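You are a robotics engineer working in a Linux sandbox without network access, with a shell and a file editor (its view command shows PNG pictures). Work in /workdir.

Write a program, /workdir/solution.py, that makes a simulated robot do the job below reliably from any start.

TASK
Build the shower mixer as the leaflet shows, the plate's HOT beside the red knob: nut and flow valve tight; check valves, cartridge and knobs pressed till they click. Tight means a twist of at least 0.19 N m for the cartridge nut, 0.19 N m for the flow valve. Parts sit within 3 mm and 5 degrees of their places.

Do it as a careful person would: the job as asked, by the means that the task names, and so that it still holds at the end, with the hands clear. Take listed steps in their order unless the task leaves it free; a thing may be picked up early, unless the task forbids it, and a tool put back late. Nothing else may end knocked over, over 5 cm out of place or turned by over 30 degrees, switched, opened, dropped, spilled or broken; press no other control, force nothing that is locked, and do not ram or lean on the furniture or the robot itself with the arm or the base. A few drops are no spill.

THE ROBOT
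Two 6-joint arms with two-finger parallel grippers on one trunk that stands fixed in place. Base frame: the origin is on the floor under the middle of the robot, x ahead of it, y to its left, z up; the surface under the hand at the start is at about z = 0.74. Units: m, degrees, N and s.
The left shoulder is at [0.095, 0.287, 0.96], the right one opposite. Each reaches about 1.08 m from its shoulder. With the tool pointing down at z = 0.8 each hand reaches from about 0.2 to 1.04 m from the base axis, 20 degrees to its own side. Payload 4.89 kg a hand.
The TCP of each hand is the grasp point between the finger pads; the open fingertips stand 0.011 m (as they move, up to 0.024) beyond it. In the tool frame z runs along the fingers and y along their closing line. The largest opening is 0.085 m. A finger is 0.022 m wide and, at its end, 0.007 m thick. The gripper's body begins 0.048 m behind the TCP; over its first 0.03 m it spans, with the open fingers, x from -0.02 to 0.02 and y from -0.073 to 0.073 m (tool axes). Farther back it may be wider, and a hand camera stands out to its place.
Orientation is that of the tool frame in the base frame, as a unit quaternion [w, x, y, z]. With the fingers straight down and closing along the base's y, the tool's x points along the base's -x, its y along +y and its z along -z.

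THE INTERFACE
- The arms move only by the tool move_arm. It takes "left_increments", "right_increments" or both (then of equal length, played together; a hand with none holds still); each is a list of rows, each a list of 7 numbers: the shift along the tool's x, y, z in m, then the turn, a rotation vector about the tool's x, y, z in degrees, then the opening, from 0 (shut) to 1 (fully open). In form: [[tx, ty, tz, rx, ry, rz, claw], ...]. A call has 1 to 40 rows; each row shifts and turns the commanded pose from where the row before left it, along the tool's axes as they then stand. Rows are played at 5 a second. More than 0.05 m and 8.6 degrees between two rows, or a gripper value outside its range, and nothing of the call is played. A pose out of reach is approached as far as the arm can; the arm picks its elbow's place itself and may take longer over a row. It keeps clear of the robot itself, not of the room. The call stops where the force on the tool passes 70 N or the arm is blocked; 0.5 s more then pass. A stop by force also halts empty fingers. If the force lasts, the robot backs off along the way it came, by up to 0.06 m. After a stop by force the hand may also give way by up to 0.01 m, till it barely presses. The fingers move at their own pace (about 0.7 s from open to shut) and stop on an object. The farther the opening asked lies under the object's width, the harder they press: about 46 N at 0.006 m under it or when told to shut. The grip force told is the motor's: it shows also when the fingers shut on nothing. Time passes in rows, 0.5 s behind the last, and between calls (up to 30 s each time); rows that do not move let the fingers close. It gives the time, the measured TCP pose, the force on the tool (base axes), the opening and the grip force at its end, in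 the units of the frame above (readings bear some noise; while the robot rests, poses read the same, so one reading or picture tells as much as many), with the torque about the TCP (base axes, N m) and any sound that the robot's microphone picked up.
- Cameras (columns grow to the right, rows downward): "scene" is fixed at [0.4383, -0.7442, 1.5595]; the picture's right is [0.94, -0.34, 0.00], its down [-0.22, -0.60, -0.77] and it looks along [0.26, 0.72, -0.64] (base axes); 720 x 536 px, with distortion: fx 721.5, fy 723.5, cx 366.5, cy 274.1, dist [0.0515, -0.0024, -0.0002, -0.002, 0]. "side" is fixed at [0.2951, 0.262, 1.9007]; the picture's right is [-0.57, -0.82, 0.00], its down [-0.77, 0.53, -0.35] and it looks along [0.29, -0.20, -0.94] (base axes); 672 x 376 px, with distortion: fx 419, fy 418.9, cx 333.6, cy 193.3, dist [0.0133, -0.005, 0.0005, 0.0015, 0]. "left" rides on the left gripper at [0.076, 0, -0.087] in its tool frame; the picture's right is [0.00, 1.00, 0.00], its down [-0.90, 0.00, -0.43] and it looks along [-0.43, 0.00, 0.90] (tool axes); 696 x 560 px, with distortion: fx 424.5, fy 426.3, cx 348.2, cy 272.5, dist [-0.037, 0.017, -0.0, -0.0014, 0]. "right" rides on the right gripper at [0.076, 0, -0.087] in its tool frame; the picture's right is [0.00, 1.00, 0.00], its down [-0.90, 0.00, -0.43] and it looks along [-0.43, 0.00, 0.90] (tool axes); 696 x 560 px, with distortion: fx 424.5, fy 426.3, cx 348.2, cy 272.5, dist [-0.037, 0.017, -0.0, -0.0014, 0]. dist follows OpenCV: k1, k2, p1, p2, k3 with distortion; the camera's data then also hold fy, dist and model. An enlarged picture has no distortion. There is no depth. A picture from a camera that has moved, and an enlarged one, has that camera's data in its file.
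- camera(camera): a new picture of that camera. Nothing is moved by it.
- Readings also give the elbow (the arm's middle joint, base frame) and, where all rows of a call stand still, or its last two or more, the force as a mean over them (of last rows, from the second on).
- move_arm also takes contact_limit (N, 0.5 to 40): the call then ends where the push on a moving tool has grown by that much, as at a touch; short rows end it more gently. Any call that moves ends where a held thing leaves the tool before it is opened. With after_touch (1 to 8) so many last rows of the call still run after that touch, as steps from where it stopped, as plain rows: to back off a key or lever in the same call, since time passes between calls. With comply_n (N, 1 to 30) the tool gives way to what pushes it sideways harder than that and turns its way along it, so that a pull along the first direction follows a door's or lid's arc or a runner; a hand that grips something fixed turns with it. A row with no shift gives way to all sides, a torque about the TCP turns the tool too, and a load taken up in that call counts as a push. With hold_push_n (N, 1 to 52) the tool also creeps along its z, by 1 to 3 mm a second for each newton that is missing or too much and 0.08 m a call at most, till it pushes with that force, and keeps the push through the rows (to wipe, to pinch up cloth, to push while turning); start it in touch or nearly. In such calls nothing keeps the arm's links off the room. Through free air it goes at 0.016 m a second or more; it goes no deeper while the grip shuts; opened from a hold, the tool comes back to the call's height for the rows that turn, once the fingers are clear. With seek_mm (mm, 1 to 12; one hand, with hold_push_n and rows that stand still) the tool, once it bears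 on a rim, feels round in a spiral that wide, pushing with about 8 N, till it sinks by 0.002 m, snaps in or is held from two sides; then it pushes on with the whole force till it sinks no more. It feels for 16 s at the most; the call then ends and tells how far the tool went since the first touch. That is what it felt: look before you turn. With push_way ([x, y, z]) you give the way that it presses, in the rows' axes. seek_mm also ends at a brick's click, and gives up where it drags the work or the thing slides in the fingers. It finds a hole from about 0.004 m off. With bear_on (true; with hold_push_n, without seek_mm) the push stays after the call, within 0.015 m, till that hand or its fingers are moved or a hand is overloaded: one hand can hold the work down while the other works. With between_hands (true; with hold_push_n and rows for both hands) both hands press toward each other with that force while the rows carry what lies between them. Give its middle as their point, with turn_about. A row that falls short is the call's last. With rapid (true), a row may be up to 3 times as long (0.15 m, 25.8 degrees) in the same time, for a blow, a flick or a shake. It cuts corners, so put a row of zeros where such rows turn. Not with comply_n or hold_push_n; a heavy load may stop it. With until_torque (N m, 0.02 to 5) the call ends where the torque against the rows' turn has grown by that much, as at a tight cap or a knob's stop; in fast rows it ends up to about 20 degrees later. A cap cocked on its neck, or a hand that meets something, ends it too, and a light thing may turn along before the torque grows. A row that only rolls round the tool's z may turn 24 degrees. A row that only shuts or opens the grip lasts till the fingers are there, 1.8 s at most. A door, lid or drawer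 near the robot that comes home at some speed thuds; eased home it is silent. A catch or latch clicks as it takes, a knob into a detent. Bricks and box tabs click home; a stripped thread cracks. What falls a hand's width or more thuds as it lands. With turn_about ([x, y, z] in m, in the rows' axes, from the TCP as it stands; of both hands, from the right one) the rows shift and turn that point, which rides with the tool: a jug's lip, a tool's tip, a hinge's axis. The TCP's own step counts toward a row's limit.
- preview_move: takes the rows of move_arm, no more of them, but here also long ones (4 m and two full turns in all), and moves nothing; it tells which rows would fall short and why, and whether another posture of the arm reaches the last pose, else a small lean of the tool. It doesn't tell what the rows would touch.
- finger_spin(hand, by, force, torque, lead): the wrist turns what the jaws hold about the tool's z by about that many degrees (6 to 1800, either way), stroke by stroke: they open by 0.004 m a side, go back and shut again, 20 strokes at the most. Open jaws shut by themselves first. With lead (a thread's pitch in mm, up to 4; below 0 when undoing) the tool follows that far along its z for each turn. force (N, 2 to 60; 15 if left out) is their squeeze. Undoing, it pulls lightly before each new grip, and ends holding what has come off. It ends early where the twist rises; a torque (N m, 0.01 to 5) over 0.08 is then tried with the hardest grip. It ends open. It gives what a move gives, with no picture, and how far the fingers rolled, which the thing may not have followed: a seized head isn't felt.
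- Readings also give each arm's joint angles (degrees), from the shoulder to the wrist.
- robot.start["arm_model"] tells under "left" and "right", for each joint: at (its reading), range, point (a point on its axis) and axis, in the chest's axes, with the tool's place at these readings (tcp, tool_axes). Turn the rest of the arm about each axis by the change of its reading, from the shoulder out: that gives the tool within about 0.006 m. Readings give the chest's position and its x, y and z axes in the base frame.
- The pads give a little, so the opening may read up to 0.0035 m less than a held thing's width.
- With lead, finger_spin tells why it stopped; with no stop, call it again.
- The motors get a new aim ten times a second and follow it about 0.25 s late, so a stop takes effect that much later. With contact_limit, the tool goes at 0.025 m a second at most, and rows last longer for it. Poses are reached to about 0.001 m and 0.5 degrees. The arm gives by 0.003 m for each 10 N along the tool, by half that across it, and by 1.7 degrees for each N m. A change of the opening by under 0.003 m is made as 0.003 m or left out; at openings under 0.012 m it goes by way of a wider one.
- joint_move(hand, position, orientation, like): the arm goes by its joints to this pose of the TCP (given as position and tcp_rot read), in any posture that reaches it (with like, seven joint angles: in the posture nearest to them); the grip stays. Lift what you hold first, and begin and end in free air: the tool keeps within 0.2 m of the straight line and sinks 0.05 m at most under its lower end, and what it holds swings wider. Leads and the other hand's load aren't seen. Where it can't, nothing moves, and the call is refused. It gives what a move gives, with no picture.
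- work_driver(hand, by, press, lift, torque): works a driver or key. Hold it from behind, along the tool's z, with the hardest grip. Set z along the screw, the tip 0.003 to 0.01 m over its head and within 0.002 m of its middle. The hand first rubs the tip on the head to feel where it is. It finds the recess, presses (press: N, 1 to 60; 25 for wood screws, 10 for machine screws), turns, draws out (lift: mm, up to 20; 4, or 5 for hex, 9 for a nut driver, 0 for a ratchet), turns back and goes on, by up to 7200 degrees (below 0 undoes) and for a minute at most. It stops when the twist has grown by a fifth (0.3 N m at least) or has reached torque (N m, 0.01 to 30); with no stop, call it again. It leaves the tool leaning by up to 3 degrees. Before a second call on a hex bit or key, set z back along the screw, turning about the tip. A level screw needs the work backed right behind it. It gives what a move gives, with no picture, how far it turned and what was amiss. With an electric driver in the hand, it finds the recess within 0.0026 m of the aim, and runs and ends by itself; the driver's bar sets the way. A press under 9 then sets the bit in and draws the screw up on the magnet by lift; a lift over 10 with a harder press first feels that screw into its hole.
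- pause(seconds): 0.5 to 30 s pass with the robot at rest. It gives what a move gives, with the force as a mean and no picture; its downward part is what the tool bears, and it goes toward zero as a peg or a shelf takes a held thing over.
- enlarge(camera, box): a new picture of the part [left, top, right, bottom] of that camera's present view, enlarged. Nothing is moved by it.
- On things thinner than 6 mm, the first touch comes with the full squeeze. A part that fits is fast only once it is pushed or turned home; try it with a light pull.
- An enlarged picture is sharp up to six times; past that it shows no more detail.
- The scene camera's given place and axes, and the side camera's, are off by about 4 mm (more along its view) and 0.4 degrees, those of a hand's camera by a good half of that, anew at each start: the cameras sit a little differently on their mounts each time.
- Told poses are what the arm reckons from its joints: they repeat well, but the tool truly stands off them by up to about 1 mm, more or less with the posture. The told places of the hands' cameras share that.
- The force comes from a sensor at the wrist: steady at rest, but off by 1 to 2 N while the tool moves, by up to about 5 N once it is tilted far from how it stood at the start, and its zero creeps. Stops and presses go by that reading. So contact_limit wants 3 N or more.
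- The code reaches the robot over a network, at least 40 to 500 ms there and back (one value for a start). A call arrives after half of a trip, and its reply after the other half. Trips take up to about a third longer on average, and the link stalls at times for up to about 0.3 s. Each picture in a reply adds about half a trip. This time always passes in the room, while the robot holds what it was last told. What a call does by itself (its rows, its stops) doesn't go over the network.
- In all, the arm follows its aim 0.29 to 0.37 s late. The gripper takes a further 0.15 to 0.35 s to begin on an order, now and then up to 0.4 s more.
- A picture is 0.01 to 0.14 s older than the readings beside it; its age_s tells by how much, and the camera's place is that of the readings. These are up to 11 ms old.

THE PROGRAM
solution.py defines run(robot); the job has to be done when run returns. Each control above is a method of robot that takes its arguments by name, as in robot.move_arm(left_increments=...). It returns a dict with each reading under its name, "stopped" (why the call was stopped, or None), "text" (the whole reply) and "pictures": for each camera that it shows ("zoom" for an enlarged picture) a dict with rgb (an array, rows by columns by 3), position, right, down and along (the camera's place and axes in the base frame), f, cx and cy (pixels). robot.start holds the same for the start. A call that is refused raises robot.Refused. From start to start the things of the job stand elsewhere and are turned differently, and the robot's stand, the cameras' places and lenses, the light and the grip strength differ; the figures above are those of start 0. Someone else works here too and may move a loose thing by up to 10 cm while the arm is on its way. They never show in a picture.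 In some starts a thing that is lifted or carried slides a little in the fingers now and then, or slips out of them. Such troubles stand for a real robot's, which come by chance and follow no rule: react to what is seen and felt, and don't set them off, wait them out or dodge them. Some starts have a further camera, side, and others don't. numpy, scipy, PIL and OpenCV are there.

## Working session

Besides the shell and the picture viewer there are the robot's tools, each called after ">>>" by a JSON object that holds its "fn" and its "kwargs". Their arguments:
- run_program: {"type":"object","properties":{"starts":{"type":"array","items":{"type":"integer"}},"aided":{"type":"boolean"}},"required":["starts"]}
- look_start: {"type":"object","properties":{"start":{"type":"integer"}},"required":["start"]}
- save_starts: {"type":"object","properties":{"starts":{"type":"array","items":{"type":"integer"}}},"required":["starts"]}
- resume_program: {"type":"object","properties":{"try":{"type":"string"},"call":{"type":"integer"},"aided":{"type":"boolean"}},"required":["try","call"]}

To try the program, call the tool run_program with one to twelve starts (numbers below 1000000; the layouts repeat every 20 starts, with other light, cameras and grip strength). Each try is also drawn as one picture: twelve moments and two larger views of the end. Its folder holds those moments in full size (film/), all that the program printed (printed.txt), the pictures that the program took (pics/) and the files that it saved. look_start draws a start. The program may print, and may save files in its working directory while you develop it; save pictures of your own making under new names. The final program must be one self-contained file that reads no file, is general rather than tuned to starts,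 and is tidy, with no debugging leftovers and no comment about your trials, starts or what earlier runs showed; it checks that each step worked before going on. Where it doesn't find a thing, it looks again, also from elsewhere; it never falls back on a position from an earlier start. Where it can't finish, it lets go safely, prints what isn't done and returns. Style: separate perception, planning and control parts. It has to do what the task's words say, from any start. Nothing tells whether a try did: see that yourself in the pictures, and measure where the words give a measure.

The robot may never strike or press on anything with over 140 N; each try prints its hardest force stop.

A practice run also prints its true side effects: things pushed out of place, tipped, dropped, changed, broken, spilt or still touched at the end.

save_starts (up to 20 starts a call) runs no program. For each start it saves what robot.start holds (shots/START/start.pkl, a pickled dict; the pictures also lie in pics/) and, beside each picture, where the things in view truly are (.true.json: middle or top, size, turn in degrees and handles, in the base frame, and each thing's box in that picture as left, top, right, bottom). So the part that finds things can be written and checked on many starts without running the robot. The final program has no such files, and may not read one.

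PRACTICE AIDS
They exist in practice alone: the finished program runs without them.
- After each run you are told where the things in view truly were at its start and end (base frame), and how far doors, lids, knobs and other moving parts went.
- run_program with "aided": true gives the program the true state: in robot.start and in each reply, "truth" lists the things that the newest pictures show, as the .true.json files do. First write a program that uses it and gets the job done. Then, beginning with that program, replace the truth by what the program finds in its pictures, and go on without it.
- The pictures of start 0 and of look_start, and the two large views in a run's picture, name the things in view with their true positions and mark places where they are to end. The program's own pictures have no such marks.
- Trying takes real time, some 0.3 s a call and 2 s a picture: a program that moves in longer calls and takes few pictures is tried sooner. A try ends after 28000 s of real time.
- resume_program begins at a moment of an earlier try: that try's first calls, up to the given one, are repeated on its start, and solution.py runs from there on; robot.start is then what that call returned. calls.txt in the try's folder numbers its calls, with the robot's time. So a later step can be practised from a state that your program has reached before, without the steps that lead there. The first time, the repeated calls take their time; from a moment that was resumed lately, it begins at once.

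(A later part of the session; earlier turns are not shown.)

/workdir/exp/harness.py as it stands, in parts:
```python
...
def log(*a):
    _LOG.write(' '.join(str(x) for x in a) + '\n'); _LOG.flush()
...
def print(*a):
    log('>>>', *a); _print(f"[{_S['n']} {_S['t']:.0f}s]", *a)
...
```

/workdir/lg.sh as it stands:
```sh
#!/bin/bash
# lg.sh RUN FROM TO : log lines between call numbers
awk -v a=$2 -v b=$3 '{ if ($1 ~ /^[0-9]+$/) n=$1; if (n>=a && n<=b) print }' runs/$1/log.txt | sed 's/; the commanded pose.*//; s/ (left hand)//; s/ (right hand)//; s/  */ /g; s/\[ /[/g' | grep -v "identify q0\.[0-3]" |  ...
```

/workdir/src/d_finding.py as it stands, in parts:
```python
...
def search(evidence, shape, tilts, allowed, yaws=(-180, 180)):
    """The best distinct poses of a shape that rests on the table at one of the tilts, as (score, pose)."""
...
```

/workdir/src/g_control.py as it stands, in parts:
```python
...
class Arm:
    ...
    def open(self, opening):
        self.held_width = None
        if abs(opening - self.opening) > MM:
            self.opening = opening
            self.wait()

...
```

```bash
cd /workdir && ./lg.sh 015_start0 196 208 230; ./lg.sh 015_start0 236 250 230; grep -h "seated q" runs/015_*/log.txt | awk '{print $3}' | sort | tr '\n' ' '; echo; grep -h "fit_in_hand q" runs/015_*/log.txt | sed 's/  */ /g' | awk '{q=substr($3,2); if (q<0.52) print}' | cut -c1-200
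```

```text
196 457s l feel<engage<insert incr=32 limi=4.0 p[689.3 170.1 838. ] y-52 t0 F[0.3 -0.1 0.5] w44.5 @ 25: touch
197 458s l feel<engage<insert incr=11 limi=4.0 p[689.2 170.1 838. ] y-52 t0 F[-0.5 0.1 -0.9] w44.5 @ 4: touch
198 460s l wait<engage<insert incr=6 n=7 p[689.3 170.1 832.8] y-52 t0 F[3.2 -1.5 1. ] w44.5 
199 463s l wait<engage<insert incr=6 n=7 p[689.1 169.9 827.1] y-52 t0 F[2.7 -1.2 3.1] w44.5 
200 465s l wait<push<fasten incr=6 n=6 p[689.1 169.9 827.1] y-52 t0 F[1.8 -1. 5.4] w44.5 
201 466s l wait<push<fasten incr=4 n=2 p[689.1 169.9 827.1] y-52 t0 F[3.5 -1.6 1. ] w44.5 
202 468s l wait<open<fasten incr=1 p[689.1 169.9 827.1] y-52 t0 F[-0.2 -0.1 1.1] w57.5 
203 470s l feel<screw_down<fasten incr=2 limi=4.0 p[688.3 170.4 827.1] y-53 t0 F[0.2 -0.3 1. ] w57.5 
204 527s l screw_down<fasten<insert by=720 forc=20 torq=0.3 lead=1.6 p[688.5 170.6 824.2] y-52 t0 F[-0.3 -0.5 0.3] w66.3 ['fingers rolled: 720.0']
205 567s l screw_down<fasten<insert by=720 forc=20 torq=0.3 lead=1.6 p[688.9 170.3 822.7] y9 t1 F[-0.6 -0.2 0.3] w66.0 the twist at the wrist rose to the torque asked for ['fingers rolled: 337.0']
206 569s l rise<fasten<insert incr=6 p[688.6 170.4 897.5] y9 t1 F[-0.3 0. 0.3] w66.0 
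207 570s l wait<open<fasten incr=1 p[688.6 170.4 897.6] y9 t1 F[0. -0.3 0.3] w85.3 
 fit f0208_042_body_shift q0.80 [695.4 122.8 740.3] y8 t0.0 moved[-0. -0. 0.3] 0.0deg 
 fit f0208_043_seated q0.69 [689.3 170.4 795.6] y8 t0.1 moved[0.4 0. -0.6] 0.1deg truth cartridge nut d[0.3 0.4 -0.4] y-40.0 t0
>>> cartridge nut: fitted
=== flow valve call 208 real 835 cpu 47
 plan flow valve at [662.2 -68.4 752.9] y129 t80.0: left cost7.1 fits=False grip40 grasp [640.7 -42.2 770.8] y-51 t40 goal [560. -100. 740.] y-160 t0.0 cpu0.8
236 636s l feel<insert<handle incr=2 limi=4.0 p[702.6 75. 866.6] y-22 t0 F[-0.7 -0.1 -0.2] w34.3 
 fit f0237_051_fit_in_hand q0.71 [702.3 75.1 819.6] y128 t0.2 moved[0.2 -0.3 0.6] 0.1deg truth flow valve d[-0.6 0. 0.6] y-83.0 t0
 fit f0238_052_body_shift q0.74 [695. 122.6 740.5] y8 t0.0 moved[-0.4 -0.3 0.5] 0.1deg 
239 639s l feel<insert<handle incr=3 limi=4.0 p[701.4 74.6 860.2] y-22 t0 F[-0.1 -0.3 0.2] w34.3 
240 642s l feel<engage<insert incr=16 limi=4.0 p[701.8 74.8 838.3] y-22 t0 F[-0.5 -0.4 1.6] w34.3 @ 13: touch
241 644s l feel<engage<insert incr=5 limi=4.0 p[701.8 74.8 838.3] y-22 t0 F[-0.2 -0.4 2.3] w34.3 @ 3: touch
242 646s l wait<push<fasten incr=6 n=6 p[701.8 74.8 838.2] y-22 t0 F[-0.6 -0.4 4.2] w34.3 
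243 648s l wait<push<fasten incr=4 n=2 p[701.8 74.8 838.3] y-22 t0 F[-0.3 -0.7 -1.1] w34.3 
244 649s l wait<open<fasten incr=1 p[701.8 74.8 838.3] y-22 t0 F[-0.5 -0.3 1.7] w52.0 
245 650s l feel<screw_down<fasten incr=2 limi=4.0 p[701.7 74.9 838.3] y-22 t1 F[-0.4 -0.2 1.4] w52.0 
246 707s l screw_down<fasten<insert by=720 forc=20 torq=0.3 lead=1.5 p[701.6 75.1 836.4] y-22 t1 F[-0.3 -0.6 1.1] w52.0 ['fingers rolled: 720.0']
247 747s l screw_down<fasten<insert by=720 forc=20 torq=0.3 lead=1.5 p[701.5 75. 835.3] y-20 t1 F[-0.4 -0.2 1.3] w52.0 the twist at the wrist rose to the torque asked for ['fingers rolled: 351.0']
248 749s l rise<fasten<insert incr=6 p[701.4 75.2 910.6] y-20 t1 F[0. 0. 0.4] w52.0 
249 750s l wait<open<fasten incr=1 p[701.4 75.2 910.6] y-20 t1 F[0. 0.1 0.5] w84.7 
 fit f0250_053_body_shift q0.77 [695. 122.9 740.3] y8 t0.0 moved[-0.5 0. 0.3] 0.0deg 
 fit f0250_054_seated q0.71 [701.3 75.3 786.3] y10 t0.1 moved[-0. -0. -0.] 2.2deg truth flow valve d[-0.6 0.3 0.3] y-80.0 t0
>>> flow valve: fitted
=== cartridge's sleeve call 250 real 1052 cpu 54
 plan cartridge's sleeve at [781.9 251.9 740. ] y-4 t0.0: left cost0.3 fits=True grip51.3 grasp [781.9 251.9 798.8] y-4 t0 goal [689. 170.4 780. ] y8 t0.0 cpu1.0
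q0.57 q0.60 q0.60 q0.62 q0.62 q0.63 q0.65 q0.65 q0.65 q0.66 q0.68 q0.68 q0.68 q0.69 q0.69 q0.71 q0.71 q0.71 q0.71 q0.72 q0.73 q0.73 q0.73 q0.73 q0.74 q0.74 q0.75 q0.75 q0.75 q0.77 q0.77 q0.77 q0.78 q0.78 q0.78 q0.79 q0.79 q0.79 q0.80 q0.81 q0.81 q0.81 q0.81 q0.81 q0.82 q0.82 q0.82 q0.83 q0.83 q0.83 q0.84 q0.84 q0.84 q0.84 q0.85 q0.88 q0.88 q0.89 
 fit f0153_034_fit_in_hand q0.51 [496.6 80. 751.7] y-180 t3.6 moved[-1.1 0. -0.4] 3.8deg truth thermostat cartridge d[-1.2 0.3 -0.4] y0.0 t1
 fit f0143_030_fit_in_hand q0.50 [527.2 203.1 751.5] y120 t3.9 moved[-1.7 1.3 -0.2] 4.2deg truth thermostat cartridge d[-0.6 1. -0.6] y-60.0 t0
 fit f0333_071_fit_in_hand q0.28 [719.2 33.9 859.1] y-82 t7.6 moved[ 0.2 -5.7 -1. ] 7.2deg truth cover plate d[-26.7 17.5 0.1] y-124.0 t11
 fit f0333_072_fit_in_hand q0.27 [718.7 38.5 854.1] y-74 t14.0 moved[-0.2 -1.3 -6. ] 13.7deg truth cover plate d[-27.2 21.8 -5. ] y-124.0 t11
 fit f0156_035_fit_in_hand q0.50 [559.9 76.3 752.2] y-100 t4.1 moved[-0. -1. -0.] 4.0deg truth thermostat cartridge d[ 0.4 -1.2 0.1] y70.0 t0
 fit f0068_017_fit_in_hand q0.48 [ 500.2 -129.9 752.9] y0 t0.1 moved[-0.4 0.2 0. ] 0.2deg truth blue check valve d[0.2 0.1 0.4] y180.0 t0
 fit f0363_085_fit_in_hand q0.27 [633.6 8.6 859.1] y100 t7.5 moved[-0.1 -3.4 -4.5] 7.8deg truth cover plate d[-31.5 -4. 3.1] y-47.0 t12
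 fit f0363_086_fit_in_hand q0.30 [634.2 -0.7 861.3] y90 t9.2 moved[ 0.6 -12.6 -2.3] 9.5deg truth cover plate d[-30.8 -13.2 5.2] y-47.0 t12
 fit f0148_037_fit_in_hand q0.44 [550.7 222.7 759.3] y40 t90.5 moved[ 0.1 -0.4 0.3] 0.5deg truth red check valve d[-0.5 -0.9 0.1] y107.0 t90
 fit f0267_066_fit_in_hand q0.47 [527.9 79.8 764.6] y-0 t79.5 moved[ 0.1 -0.5 0.1] 0.3deg truth flow valve d[-0.6 -0.2 0.6] y90.0 t79
 fit f0122_027_fit_in_hand q0.51 [523.7 -20.9 759.2] y59 t90.0 moved[ 0.2 -0.4 0.5] 0.3deg truth red check valve d[-0.4 0. 0.2] y164.0 t90
```

```bash
cd /workdir && cat > exp/slides.py <<'E'
import sys,re,glob,numpy as np
for f in sorted(glob.glob(f'/workdir/runs/{sys.argv[1]}_*/log.txt')):
    n=0
    for l in open(f):
        if 'fit_in_hand q' in l:
            n+=1
            m=re.search(r'moved\[(.*?)\] ([\d.]+)deg',l); d=np.array(m[1].split(),float)
            if np.linalg.norm(d)>1.8 or float(m[2])>3: print(f.split('/')[-2],re.sub(r' +',' ',l.strip())[:170])
E
python3 exp/slides.py 015; ./lg.sh 015_start4 143 160; ./lg.sh 015_start4 213 232
```

```text
015_start0 fit f0153_034_fit_in_hand q0.51 [496.6 80. 751.7] y-180 t3.6 moved[-1.1 0. -0.4] 3.8deg truth thermostat cartridge d[-1.2 0.3 -0.4] y0.0 t1
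015_start10 fit f0121_025_fit_in_hand q0.70 [739.6 35.7 797.6] y-121 t0.4 moved[ 0. -0.6 -1.9] 0.3deg truth red check valve d[-0.4 -0.2 0.1] y-34.0 t0
015_start10 fit f0143_030_fit_in_hand q0.50 [527.2 203.1 751.5] y120 t3.9 moved[-1.7 1.3 -0.2] 4.2deg truth thermostat cartridge d[-0.6 1. -0.6] y-60.0 t0
015_start10 fit f0333_071_fit_in_hand q0.28 [719.2 33.9 859.1] y-82 t7.6 moved[ 0.2 -5.7 -1. ] 7.2deg truth cover plate d[-26.7 17.5 0.1] y-124.0 t11
015_start10 fit f0333_072_fit_in_hand q0.27 [718.7 38.5 854.1] y-74 t14.0 moved[-0.2 -1.3 -6. ] 13.7deg truth cover plate d[-27.2 21.8 -5. ] y-124.0 t11
015_start11 fit f0156_035_fit_in_hand q0.50 [559.9 76.3 752.2] y-100 t4.1 moved[-0. -1. -0.] 4.0deg truth thermostat cartridge d[ 0.4 -1.2 0.1] y70.0 t0
015_start2 fit f0236_052_fit_in_hand q0.60 [ 648.7 -208.4 766.4] y-20 t83.3 moved[-0.2 0.2 -0.3] 3.3deg truth flow valve d[-0.5 0.5 0.2] y70.0 t83
015_start3 fit f0168_040_fit_in_hand q0.57 [708.8 136.7 751.5] y58 t6.8 moved[ 0.4 0.8 -0.8] 6.7deg truth thermostat cartridge d[ 0. 1.3 -0.8] y60.0 t0
015_start5 fit f0363_085_fit_in_hand q0.27 [633.6 8.6 859.1] y100 t7.5 moved[-0.1 -3.4 -4.5] 7.8deg truth cover plate d[-31.5 -4. 3.1] y-47.0 t12
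015_start5 fit f0363_086_fit_in_hand q0.30 [634.2 -0.7 861.3] y90 t9.2 moved[ 0.6 -12.6 -2.3] 9.5deg truth cover plate d[-30.8 -13.2 5.2] y-47.0 t12
015_start7 fit f0165_033_fit_in_hand q0.54 [588.1 23.1 752.6] y140 t3.6 moved[-0.7 1.3 -0.2] 3.7deg truth thermostat cartridge d[-1.3 1.5 -0.4] y-29.0 t0
015_start9 fit f0195_043_fit_in_hand q0.54 [708.3 225.4 750.6] y-100 t3.6 moved[-0.8 -2. -1.3] 3.4deg truth thermostat cartridge d[-1.2 -1.4 -1.5] y69.0 t0
143 346s r travel<approach<fit incr=13 p[559.6 -69.5 874.4] y15 t0 F[0.4 -0.4 -0.3] w85.2 
 fit f0145_033_identify q0.79 [559.4 -69.6 740. ] y178 t0.0 moved[0.2 0.1 0. ] 0.0deg truth thermostat cartridge d[0.4 0.4 0. ] y-120.0 t0
 plan cartridge at [559.4 -69.6 740. ] y178 t0.0: right cost0.7 fits=True grip18 grasp [559.4 -69.6 800.4] y13 t0 goal [779.3 46.2 780. ] y179 t0.0 cpu1.3
146 351s r wait<open<take incr=1 p[559.6 -69.4 874.4] y15 t0 F[0.3 -0.5 -0.4] w31.6 
147 352s r take<handle<fit incr=2 p[559.6 -69.4 874.5] y13 t0 F[-0.1 -0.5 -0.5] w31.6 
148 357s r feel<take<handle incr=20 limi=4.0 p[559.3 -70.2 800.6] y13 t0 F[0.3 0.2 0.1] w31.6 
149 358s r wait<open<grasp incr=1 p[559.3 -70.2 800.6] y13 t0 F[0.3 0.1 0.3] w18.0 
150 360s r wait<grasp<take incr=2 p[559.3 -70.2 800.6] y13 t0 F[0.4 -0.1 0.2] w18.0 
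151 364s r travel<insert<handle incr=24 p[710.4 42.3 847.2] y13 t0 F[0.2 0.2 -0.7] w0.0 @ 17: the held thing left the tool
>>> cartridge: it slipped out of the fingers
152 366s r back_off<fit<_saving_fit incr=5 p[710.4 42.3 907.4] y13 t0 F[-0.3 -0.1 -1.2] w0.0 
153 367s r travel<hunt<<genexpr> incr=2 p[710.3 42.2 917. ] y13 t0 F[0.2 0. -0.7] w0.0 
154 370s r travel<hunt<<genexpr> incr=9 p[631.4 -14.4 969.9] y36 t5 F[0.1 0.5 -0.3] w85.2 
 plan cartridge at [686.4 40.9 740. ] y-146 t0.0: right cost0.7 fits=True grip18 grasp [686.4 40.9 800.4] y19 t0 goal [779.3 46.2 780. ] y-151 t0.0 cpu1.3
156 373s r travel<approach<fit incr=2 p[631.5 -14.3 969.7] y36 t5 F[0.2 0.5 -0.3] w85.2 
157 376s r travel<approach<fit incr=8 p[686.3 40.2 890.9] y19 t0 F[0.5 0. 0. ] w85.2 
 fit f0159_034_identify q0.78 [685.8 40.6 740. ] y-179 t0.0 moved[0.3 0.2 0. ] 0.0deg truth thermostat cartridge d[-0.2 0.6 0. ] y-113.0 t0
 plan cartridge at [685.8 40.6 740. ] y-179 t0.0: right cost0.7 fits=True grip18 grasp [685.8 40.6 800.4] y16 t0 goal [779.3 46.2 780. ] y179 t0.0 cpu1.3
160 380s r wait<open<take incr=1 p[686.4 40.1 890.9] y19 t0 F[0.4 0. 0. ] w32.0 
215 608s r travel<approach<fit incr=2 p[838.9 -175.8 868.2] y25 t0 F[-0.1 0.4 -0.4] w85.2 
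216 611s r travel<approach<fit incr=8 p[763.9 -176.7 863.6] y25 t0 F[0.8 0.2 -0.4] w85.2 
 fit f0218_044_identify q0.64 [763.8 -177.1 740. ] y175 t0.0 moved[0.4 0.2 0. ] 1.2deg truth flow valve d[-0.2 -0.1 0. ] y-95.0 t0
 plan flow valve at [763.8 -177.1 740. ] y175 t0.0: right cost0.3 fits=True grip40 grasp [763.8 -177.1 788.5] y25 t0 goal [777.1 -49.8 786. ] y179 t0.0 cpu0.7
219 615s r wait<open<take incr=1 p[764. -176.7 863.6] y25 t0 F[0.8 0.4 -0.4] w54.1 
220 616s r take<handle<fit incr=2 p[764. -176.7 863.6] y25 t0 F[0.9 0.1 -0.3] w54.1 
221 621s r feel<take<handle incr=20 limi=4.0 p[763.7 -177.2 788.6] y26 t0 F[0.2 0. 0.1] w54.1 
222 623s r wait<open<grasp incr=1 p[763.7 -177.2 788.8] y26 t0 F[0.2 0. 0.5] w34.8 
223 624s r wait<grasp<take incr=2 p[763.7 -177.2 788.8] y26 t0 F[0.2 -0.3 0.5] w34.8 
224 626s r travel<insert<handle incr=14 p[770.7 -110.1 845.4] y27 t0 F[0.6 -0.4 -0.5] w0.0 @ 8: the held thing left the tool
>>> flow valve: it slipped out of the fingers
225 629s r back_off<fit<_saving_fit incr=5 p[770.5 -110. 905.6] y27 t0 F[0.1 0.1 -1. ] w0.0 
226 630s r travel<hunt<<genexpr> incr=2 p[770.6 -109.9 914.8] y27 t0 F[0.4 0.2 -0.2] w0.0 
227 634s r travel<hunt<<genexpr> incr=9 p[681.2 -149.3 970.5] y24 t4 F[1.1 0.6 -0.3] w85.2 
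 plan flow valve at [767.8 -143.7 740. ] y176 t0.0: right cost0.6 fits=True grip40 grasp [767.8 -143.7 788.5] y86 t0 goal [777.1 -49.8 786. ] y119 t0.0 cpu0.8
229 636s r travel<approach<fit incr=2 p[681.2 -149.2 970.5] y24 t4 F[0.9 0.5 -0.3] w85.2 
230 640s r travel<approach<fit incr=13 p[768.1 -143.4 873. ] y87 t0 F[-0.2 -0.1 0. ] w85.2 
 fit f0232_045_identify q0.63 [768.1 -143.3 740. ] y-3 t0.0 moved[-0.3 0.1 0. ] 1.7deg truth flow valve d[0.1 0.7 0. ] y-93.0 t0
 plan flow valve at [768.1 -143.3 740. ] y-3 t0.0: right cost0.6 fits=True grip40 grasp [768.1 -143.3 788.5] y87 t0 goal [777.1 -49.8 786. ] y-61 t0.0 cpu0.8
```

```bash
cd /workdir && ls && wc -l src/* && cat mk.sh && cat src/a_*.py src/b_*.py
```

```text
__pycache__
exp
lg.sh
mk.sh
old
pics
runs
shots
show.sh
solution.py
src
start0
tmp
tools_montage.py
  124 src/a_geometry.py
  342 src/b_shapes.py
  200 src/c_vision.py
  187 src/d_finding.py
  177 src/e_scene.py
  357 src/f_planning.py
  130 src/g_control.py
  349 src/h_job.py
 1866 total
#!/bin/bash
# mk.sh [dev [STATEFILE]] 
cd /workdir
cat src/[a-z]_*.py > solution.py
if [ "$1" = dev ]; then cat exp/harness.py >> solution.py; fi
if [ -n "$2" ]; then echo "RESUME = '$(readlink -f $2)'" >> solution.py; fi
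python3 -m py_compile solution.py
import collections
import functools
import itertools
from dataclasses import dataclass, replace

import cv2
import numpy as np
from scipy import ndimage, optimize
from scipy.spatial import ConvexHull
from scipy.spatial.transform import Rotation

# ======================================================================================
# Geometry
# ======================================================================================

MM = 1e-3
TABLE = 0.74
EX, EY, EZ = np.eye(3)
TOOL_DOWN = np.diag([-1.0, 1.0, -1.0])


def unit(v):
    v = np.asarray(v, float)
    return v / np.maximum(np.linalg.norm(v, axis=-1, keepdims=True), 1e-12)


def turn(axis, degrees):
    return Rotation.from_rotvec(np.multiply.outer(np.radians(degrees), unit(axis))).as_matrix()


def rotvec(R):
    return Rotation.from_matrix(R).as_rotvec()


def heading(degrees):
    return np.array([np.cos(np.radians(degrees)), np.sin(np.radians(degrees)), 0.0])


def bearing(v):
    return np.degrees(np.arctan2(v[..., 1], v[..., 0]))


def wrapped(degrees):
    return (degrees + 180) % 360 - 180


def angle_between(a, b):
    return np.degrees(np.arccos(np.clip(unit(a) @ unit(b), -1.0, 1.0)))


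def shortest_turn(a, b):
    """The smallest rotation that takes direction a to direction b."""
    axis = np.cross(unit(a), unit(b))
    if np.linalg.norm(axis) < 1e-9:
        axis = np.cross(a, EX if abs(unit(a)[0]) < 0.9 else EY)
    return turn(axis, angle_between(a, b))


class Pose:
    """A rigid placement: rotation R and position p."""

    def __init__(self, p=(0.0, 0.0, 0.0), R=np.eye(3)):
        self.p = np.array(p, float)
        self.R = np.array(R, float)

    def __matmul__(self, other):
        return Pose(self.R @ other.p + self.p, self.R @ other.R)

    def inverse(self):
        return Pose(-self.R.T @ self.p, self.R.T)

    def apply(self, points):
        return np.asarray(points) @ self.R.T + self.p

    def local(self, points):
        return (np.asarray(points) - self.p) @ self.R

    def shifted(self, by):
        return Pose(self.p + by, self.R)

    def raised(self, by):
        return self.shifted(by * EZ)

    def gap(self, other):
        """Distance (m) and angle (degrees) to another pose."""
        return np.linalg.norm(self.p - other.p), np.degrees(np.linalg.norm(rotvec(self.R.T @ other.R)))

    def turned(self, R, about):
        return Pose(R @ (self.p - about) + about, R @ self.R)

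    def twisted(self, twist, about):
        """Shifted by twist[:3] and turned by the rotation vector twist[3:] about a point."""
        return self.turned(Rotation.from_rotvec(twist[3:]).as_matrix(), about).shifted(twist[:3])

    @property
    def axis(self):
        return self.R[:, 2]

    @property
    def yaw(self):
        return bearing(self.R[:, 1]) - 90

    @property
    def tilt(self):
        return angle_between(self.axis, EZ)


def stacked(poses):
    return np.array([pose.p for pose in poses]), np.array([pose.R for pose in poses])


def carried(points, positions, rotations):
    """The points of a moving frame at each of its poses."""
    return points @ rotations.transpose(0, 2, 1) + positions[:, None]


def ramp(value, start, end):
    return np.clip((value - start) / (end - start), 0, 1)


def orthonormal(M):
    u, _, vt = np.linalg.svd(M)
    return u @ vt


# ======================================================================================
# Shapes of the things (sizes in mm; z along a part's axis, from its foot)
# ======================================================================================

WOOD, BRASS, RED, BLUE, PALE, DARK, STEEL, UNPAINTED = range(8)


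def between(start, end, spacing, most=10000):
    """Evenly spread points on a line."""
    start, end = np.array(start, float), np.array(end, float)
    count = int(np.clip(np.linalg.norm(end - start) / spacing + 0.5, 1, most))
    return start + ((np.arange(count) + 0.5) / count)[:, None] * (end - start)


def circle(x, y, radius, height, spacing):
    """Evenly spread points on a level circle, and its tangents there."""
    a = np.linspace(0, 2 * np.pi, int(2 * np.pi * radius / spacing) + 1, endpoint=False)
    return np.c_[x + radius * np.cos(a), y + radius * np.sin(a), 0 * a + height], np.c_[-np.sin(a), np.cos(a), 0 * a]


def box_surface(low, high, spacing):
    """Evenly spread points on the faces of an axis-aligned box."""
    steps = [np.linspace(a, b, int(np.ceil((b - a) / spacing)) + 1) for a, b in zip(low, high)]
    points = np.stack(np.meshgrid(*steps), -1).reshape(-1, 3)
    return points[(np.isclose(points, low) | np.isclose(points, high)).any(1)]


def box_hides(points, eye, low, high):
    """Whether the sight lines from the points to the eye pass through an axis-aligned box."""
    way = eye - points
    way = np.where(np.abs(way) < 1e-9, 1e-9, way)
    a, b = (low - points) / way, (high - points) / way
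    enter, leave = np.minimum(a, b).max(-1), np.maximum(a, b).min(-1)
    return (enter < leave) & (leave > 0) & (enter < 1)


def block(low, high):
    return lambda points: ((points >= low) & (points <= high)).all(1)


def band(inner, outer, low, high, x=0.0, y=0.0):
    def covers(points):
        radius = np.hypot(points[:, 0] - x, points[:, 1] - y)
        return (radius >= inner) & (radius <= outer) & (points[:, 2] >= low) & (points[:, 2] <= high)
    return covers


class Shape:
    """Turned sections and boxes, with their colours and the circles, cylinder walls and lines that show as edges."""

    EDGE_SPACING = 1.1
    SIGHT_STEPS = np.r_[np.arange(0.6, 8, 0.6), np.arange(8, 90, 2.0)]

    def __init__(self, middle, colour, sections=(), boxes=(), paint=(), circles=(), walls=(), lines=(), grain=1.0):
        self.middle, self.colour, self.walls, self.grain = np.array([0, 0, middle]) * MM, colour, walls, grain * MM
        self.boxes = np.array(boxes, float).reshape(-1, 2, 3)
        self.sections = []
        surface = [box_surface(low, high, grain) for low, high in self.boxes]
        for x, y, outline in sections:
            table = np.zeros((1200, 400), np.uint8)
            cv2.fillPoly(table, [np.round(np.array(outline) * 10 + [0, 10]).astype(np.int32)], 1)
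            self.sections.append((x, y, cv2.erode(table, np.ones((5, 5), np.uint8)) > 0))
            for start, end in zip(outline, outline[1:] + outline[:1]):
                surface += [circle(x, y, r, h, grain)[0] for r, h in [start, *between(start, end, grain)]]
        surface = np.vstack(surface)
        self.surface, self.colours = surface * MM, np.full(len(surface), colour)
        for patch_colour, covers in paint:
            self.colours[covers(surface)] = patch_colour
        self.hull = self.surface[ConvexHull(surface).vertices]
        self.radius = np.linalg.norm(self.hull - self.middle, axis=1).max()
        edges = [circle(*c, self.EDGE_SPACING) for c in circles] + [self._line(*ends) for ends in lines]
        self.fixed_edges = [tuple(map(np.vstack, zip(*edges)))]

    def _line(self, start, end):
        points = between(start, end, 0.7 * self.EDGE_SPACING, 40)
        return points, np.tile(unit(np.subtract(end, start)), (len(points), 1))

    def edges(self, eye):
        """Points and tangents of the edges seen from the eye, in the shape's frame (m)."""
        edges = list(self.fixed_edges)
        for x, y, radius, low, high in self.walls:
            way = eye[:2] / MM - [x, y]
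            if np.linalg.norm(way) > 1.5 * radius:
                aside = np.degrees(np.arccos(radius / np.linalg.norm(way)))
                for side in (aside, -aside):
                    foot = np.array([x, y, 0]) + radius * heading(bearing(way) + side)
                    edges.append(self._line(foot + low * EZ, foot + high * EZ))
        points, tangents = map(np.vstack, zip(*edges))
        seen = ~self.hides(points * MM, eye)
        return points[seen] * MM, tangents[seen]

    def hides(self, points, eye):
        """Whether the shape stands between the points and the eye, all in its own frame (m)."""
        sight = points[:, None] / MM + unit(eye - points)[:, None] * self.SIGHT_STEPS[:, None]
        hidden = np.zeros(len(points), bool)
        for x, y, table in self.sections:
            radius = np.minimum(np.hypot(sight[..., 0] - x, sight[..., 1] - y) * 10 + 0.5, table.shape[1] - 1)
            height = np.clip(sight[..., 2] * 10 + 10.5, 0, table.shape[0] - 1)
            hidden |= table[height.astype(int), radius.astype(int)].any(1)
        for low, high in self.boxes:
            hidden |= box_hides(points / MM, eye / MM, low + 0.25, high - 0.25)
        return hidden


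class Group:
    """Shapes at fixed poses in one frame, whose edges are fitted as one."""

    def __init__(self, members):
        self.members = members
        self.middle = members[0][1].apply(members[0][0].middle)

    def edges(self, eye):
        edges = []
        for shape, pose in self.members:
            points, tangents = shape.edges(pose.local(eye))
            points, tangents = pose.apply(points), tangents @ pose.R.T
            for other, other_pose in self.members:
                if other_pose is not pose:
                    seen = ~other.hides(other_pose.local(points), other_pose.local(eye))
                    points, tangents = points[seen], tangents[seen]
            edges.append((points, tangents))
        return tuple(map(np.vstack, zip(*edges)))


SOCKET_X, BORE_Y = 17.0, 48.0


def body_shape():
    """The mixer's body on its board: x from the blue socket to the red, y toward the cartridge's bore."""
    sections, circles, walls, paint = [], [], [], [(UNPAINTED, block((-60, -110, 0), (60, 110, 19)))]
    for side, colour in ((-1, BLUE), (1, RED)):
        x, y = side * SOCKET_X, side * BORE_Y
        sections += [(x, 0, [(7.3, 40), (7.3, 48.8), (8.5, 50), (10.75, 50), (10.75, 40)]),
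                     (0, y, [(13.4, 40), (13.4, 68.5), (14.7, 70), (17.4, 70), (17.4, 47.5), (21.2, 47.5),
                             (22.6, 46.2), (22.6, 40)])]
        circles += [(x, 0, 10.75, 50), (x, 0, 8.5, 50), (x, 0, 10.75, 44.9), (0, y, 13.4, 68.5),
                    (0, y, 22.6, 46.2), (0, y, 22.6, 40), (side * 49, 95, 4, 18.3), (side * 49, -95, 4, 18.3)]
        walls += [(x, 0, 10.75, 45, 50), (0, y, 22.6, 40, 46)]
        paint += [(colour, band(0, 11, 45, 51, x=x)), (DARK, band(0, 14, 39, 62, y=y)),
                  (colour, block((side * 51 - 5, -11, 20), (side * 51 + 5, 11, 41)))]
    boxes = [((-57, -103.5, 0), (57, 103.5, 18)), ((-30, -78, 18), (30, 78, 40)), ((-55, -10, 18), (55, 10, 40)),
             ((-10, -95, 18), (10, 0, 40))]
    return Shape(45, BRASS, sections, boxes, paint, circles, walls, grain=1.5)


def plate_shape():
    """The cover plate, in the body's axes: its labels lie at -x, COLD and HOT at +y."""
    sections, circles, lines, paint = [], [], [], []
    for side in (-1, 1):
        y = side * BORE_Y
        sections.append((0, y, [(26.05, 3), (26.05, 14), (28.3, 14), (29.4, 13), (29.4, 3)]))
        circles += [(0, y, 26.1, 13.7), (0, y, 28.3, 14), (0, y, 29.4, 13), (0, y, 29.4, 3)]
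        lines += [((side * 55, -94, 3), (side * 55, 94, 3)), ((-54, side * 94.7, 3), (54, side * 94.7, 3))]
        lines += [((x, side * 10, 3), (x, side * 86, 3)) for x in (-48, -35)]
        lines += [((-48, side * end, 3), (-35, side * end, 3)) for end in (10, 86)]
        paint.append((UNPAINTED, band(0, 30, 0, 13.5, y=y)))
    paint += [(colour, block((-48, low, 2), (-35, high, 4))) for colour, low, high in
              ((DARK, -86, -10), (RED, 10, 48), (BLUE, 48, 86))]
    return Shape(3, PALE, sections, [((-55, -95, 0), (55, 95, 3))], paint, circles, (), lines, grain=1.5)


def leaflet_shape():
    """The leaflet's sheet: x out of its back, y along its foot, z up its slope."""
    corners = [(0, -210, 297), (0, -210, 0), (0, 210, 0), (0, 210, 297)]
    return Shape(0, PALE, boxes=[((0, -210, 0), (1, 210, 297))], lines=list(zip(corners, corners[1:])), grain=4.0)


def turned_shape(colour, outline, circles, walls, paint=(), lines=()):
    return Shape(max(h for _, h in outline) / 2, colour, [(0, 0, outline)], (), paint,
                 [(0, 0, *c) for c in circles], [(0, 0, *w) for w in walls], lines)


def stem(foot):
    return [(r, foot + h) for r, h in ((4.4, 0), (4.4, 5), (4.9, 5), (4.9, 18.8), (3.4, 20), (0, 20))]


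def check_valve_shape(colour):
    return turned_shape(
        colour, [(0, 0), (5.7, 0), (6.7, 1), (6.7, 22.2), (5.9, 23), (0, 23)],
        [(5.7, 0), (6.7, 1), (6.7, 4.3), (6.7, 5.7), (6.7, 22.2), (5.9, 23), (4.2, 23.2), (1.5, 23.35)],
        [(6.7, 1, 4), (6.7, 6, 22)], [(UNPAINTED, band(0, 4.2, 22.9, 24))])


def cartridge_shape():
    rings = (1.2, 3.75, 5.25, 7, 14, 15.75, 17.25, 19, 26, 28.25, 29.75, 33.4)
    return turned_shape(
        PALE, [(0, 0), (12, 0), (13, 1.2), (13, 33.4), (12.4, 34), (9, 34), (9, 51), (8, 52)] + stem(52),
        [(12, 0), (9, 34), (9, 51), (8, 52), (4.4, 52), (3.4, 72)] + [(13.03, h) for h in rings],
        [(13.05, 6, 15), (13.05, 18, 27), (9, 35, 51), (4.4, 52.5, 56.5), (4.95, 58, 70)],
        [(BRASS, band(0, 6, 52.2, 73))])


def flow_valve_shape():
    hexagon = []
    for angle in range(0, 360, 60):
        a, b = heading(angle), heading(angle + 60)
        hexagon += [(r * a + h * EZ, r * b + h * EZ) for r, h in ((20, 24), (20, 34.8), (18.8, 36))]
        hexagon.append((20 * a + 24 * EZ, 20 * a + 34.8 * EZ))
    return turned_shape(
        BRASS, [(0, 0), (11.2, 0), (12.2, 1), (12.2, 11), (12.9, 11), (12.9, 24), (17.3, 24), (17.3, 35), (16.3, 36),
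                (9, 36), (9, 45), (8, 46)] + stem(46),
        [(11.2, 0), (12.2, 1), (12.2, 2.95), (12.2, 5.05), (12.4, 11), (9, 36), (9, 45), (8, 46), (4.4, 46), (3.4, 66)],
        [(12.2, 5.5, 11), (12.9, 12, 24), (9, 36, 45), (4.4, 46.5, 50.5), (4.95, 52, 64)], (), hexagon)


def nut_shape():
    return turned_shape(
        BRASS, [(18, 0), (22, 0), (22.5, 0.5), (22.5, 20.75), (21.3, 22), (9.7, 22), (9.7, 20), (0, 20), (0, 19),
                (18, 19)],
        [(22.3, 0.5), (18, 0), (22.5, 20.75), (21.3, 22), (9.7, 21.7)], [(22.45, 2, 19)],
        [(DARK, band(0, 9.6, 18, 20.1))])


def sleeve_shape():
    return turned_shape(
        STEEL, [(23.2, 0), (28, 0), (28, 33.5), (25.65, 34), (25.65, 57), (24.7, 58), (23.2, 58)],
        [(28, 0.2), (28, 33.55), (25.65, 34.1), (25.65, 57), (24.7, 58), (23.2, 57.7), (23.2, 0.2)],
        [(28, 2, 33), (25.65, 35, 57)], [(UNPAINTED, band(25, 29, 1, 57)), (PALE, band(23.5, 25, 57.9, 59))])


def knob_shape(colour):
    return turned_shape(
        colour, [(0, 0), (22, 0), (22, 7.6), (21.4, 7.6), (21.4, 32.1), (19.85, 33.65), (0, 33.65)],
        [(22, 0), (22, 7.6), (21.4, 32.1), (19.85, 33.65), (16.1, 34), (14.5, 34)], [(22, 0, 7.6), (22, 10, 30)],
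        [(PALE if colour == DARK else UNPAINTED, band(14.7, 16.0, 33, 35))])


BODY, LEAFLET = body_shape(), leaflet_shape()
LEAFLET_LEAN = 27.0
LEAFLET_STAND = Shape(0, PALE, boxes=[((0, -210, 0), (200, 210, 2))], lines=[((0, -210, 0), (0, 210, 0))], grain=4.0)


# ======================================================================================
# The hand (tool frame)
# ======================================================================================

WIDEST = 0.085
CAMERA_AT, CAMERA_LEAN = np.array([0.076, 0.0, -0.087]), 25.5
WRIST_AT = np.array([0.0, 0.0, -0.242])
PAD_HALF_WIDTH, PAD_LENGTH, PALM_AT = 0.011, 0.0375, -0.048
PALM_BOXES = np.array([((-20, -70, -100), (20, 70, -48)), ((-38, -38, -200), (38, 38, -82)),
                       ((-55, -17, -123), (-30, 17, -86)), ((30, -19, -119), (98, 19, -84))]) * MM


def fingertip(width):
    """How far the fingertips stand beyond the TCP at an opening."""
    return np.interp(width / MM, [0, 14, 30, 45, 56, 70, 85], [24.3, 24.6, 23.6, 21.9, 19.9, 16.3, 11.2]) * MM


def finger_boxes(width):
    """Boxes around the pads, the fingers and their knuckles."""
    half, tip = width / 2 / MM, fingertip(width) / MM
    one = np.array([((-11, half, tip - 37.5), (11, half + 7.5, tip)),
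                    ((-11, half, tip - 37.5), (11, half + 13, tip - 6)),
                    ((-14, half + 2, tip - 45), (14, half + 22, tip - 28)),
                    ((-20, half + 2, tip - 80), (20, half + 32, tip - 40))]) * MM
    return np.vstack([one, np.sort(one * [1, -1, 1], 1)])


@functools.lru_cache(None)
def hand_points(width, spacing):
    fingers = [box_surface(low, high, spacing) for low, high in finger_boxes(width)]
    return np.vstack(fingers + [box_surface(low - 3 * MM, high + 3 * MM, 0.012) for low, high in PALM_BOXES])


def tool_axes(yaw, tilt=0.0):
    """The tool pointing down, tilted toward its heading, with the camera behind it."""
    return turn(EZ, yaw) @ turn(EY, -tilt) @ TOOL_DOWN


def looking_at(target, distance, yaw, pitch):
    """The tool's pose from which its camera looks at the target, pitched from straight down toward the heading."""
    axes = tool_axes(yaw, pitch - CAMERA_LEAN)
    return Pose(target - distance * tool_axes(yaw, pitch)[:, 2] - axes @ CAMERA_AT, axes)


# ======================================================================================
# The parts, in the leaflet's order
# ======================================================================================


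@dataclass(frozen=True)
class Grip:
    """A stretch along a part's axis where the fingers can hold it (mm).

    tips is the fingertips' height on the upright part when it is fitted by this grip; spins are the
    turns of the hand about the axis that suit it.
    """
    width: float
    low: float
    high: float
    tips: float = None
    y: float = 0.0
    spins: tuple = tuple(range(0, 360, 15))


@dataclass(eq=False)
class Part:
    """A part, its seat on the body (mm) and what is known of it.

    clear is the height of its foot above which it is free of its seat; within engaged of the seat it has found
    its way in. rests are the tilts at which it can lie on the table, the usual one first. symmetry is the turn
    after which it looks the same, 0 if it is round. lead is its thread's pitch.
    """
    name: str
    shape: Shape
    seat: tuple
    clear: float
    engaged: float
    grips: tuple
    rests: tuple
    clicks: bool = False
    lead: float = 0.0
    symmetry: float = 0.0
    pose: Pose = None
    last_seen: np.ndarray = None
    ruled_out: tuple = ()
    fitted: bool = False

    def place(self, pose):
        self.pose, self.last_seen = pose, pose.apply(self.shape.middle)


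def parts_in_order():
    valve, knob = (Grip(13.4, 1, 22, tips=12),), (Grip(44, 1, 32, tips=10),)
    sleeve, sleeve_grips = sleeve_shape(), (Grip(51.3, 35, 57, tips=38), Grip(56, 1, 33))
    hexagon = Grip(40, 24, 35, tips=26, spins=tuple(range(30, 360, 60)))
    cartridge_grips = Grip(18, 35, 51, tips=36), Grip(26, 2, 33), Grip(9.8, 58, 70)
    flow_valve_grips = hexagon, Grip(18, 37, 45), Grip(25.8, 2, 23), Grip(9.8, 52, 64)
    collars = tuple(Grip(58.8, 4, 13, tips=4.5, y=y) for y in (BORE_Y, -BORE_Y))
    return [
        Part("blue check valve", check_valve_shape(BLUE), (-SOCKET_X, 0, 40), 50, 5, valve, (90, 0, 180), clicks=True),
        Part("red check valve", check_valve_shape(RED), (SOCKET_X, 0, 40), 50, 5, valve, (90, 0, 180), clicks=True),
        Part("cartridge", cartridge_shape(), (0, BORE_Y, 40), 70, 24, cartridge_grips, (90, 0), clicks=True),
        Part("cartridge nut", nut_shape(), (0, BORE_Y, 56), 112, 7, (Grip(45, 1, 20, tips=4),), (0, 90, 180), lead=1.6),
        Part("flow valve", flow_valve_shape(), (0, -BORE_Y, 46), 70, 8, flow_valve_grips, (80, 0), lead=1.5, symmetry=60),
        Part("cartridge's sleeve", sleeve, (0, BORE_Y, 40), 112, 3, sleeve_grips, (0, 90, 180)),
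        Part("flow valve's sleeve", sleeve, (0, -BORE_Y, 40), 112, 3, sleeve_grips, (0, 90, 180)),
        Part("cover plate", plate_shape(), (0, 0, 74), 112, 3, collars, (0,), symmetry=360),
        Part("red knob", knob_shape(RED), (0, BORE_Y, 96), 112, 7, knob, (0, 90, 180), clicks=True),
        Part("black knob", knob_shape(DARK), (0, -BORE_Y, 96), 112, 7, knob, (0, 90, 180), clicks=True)]
```

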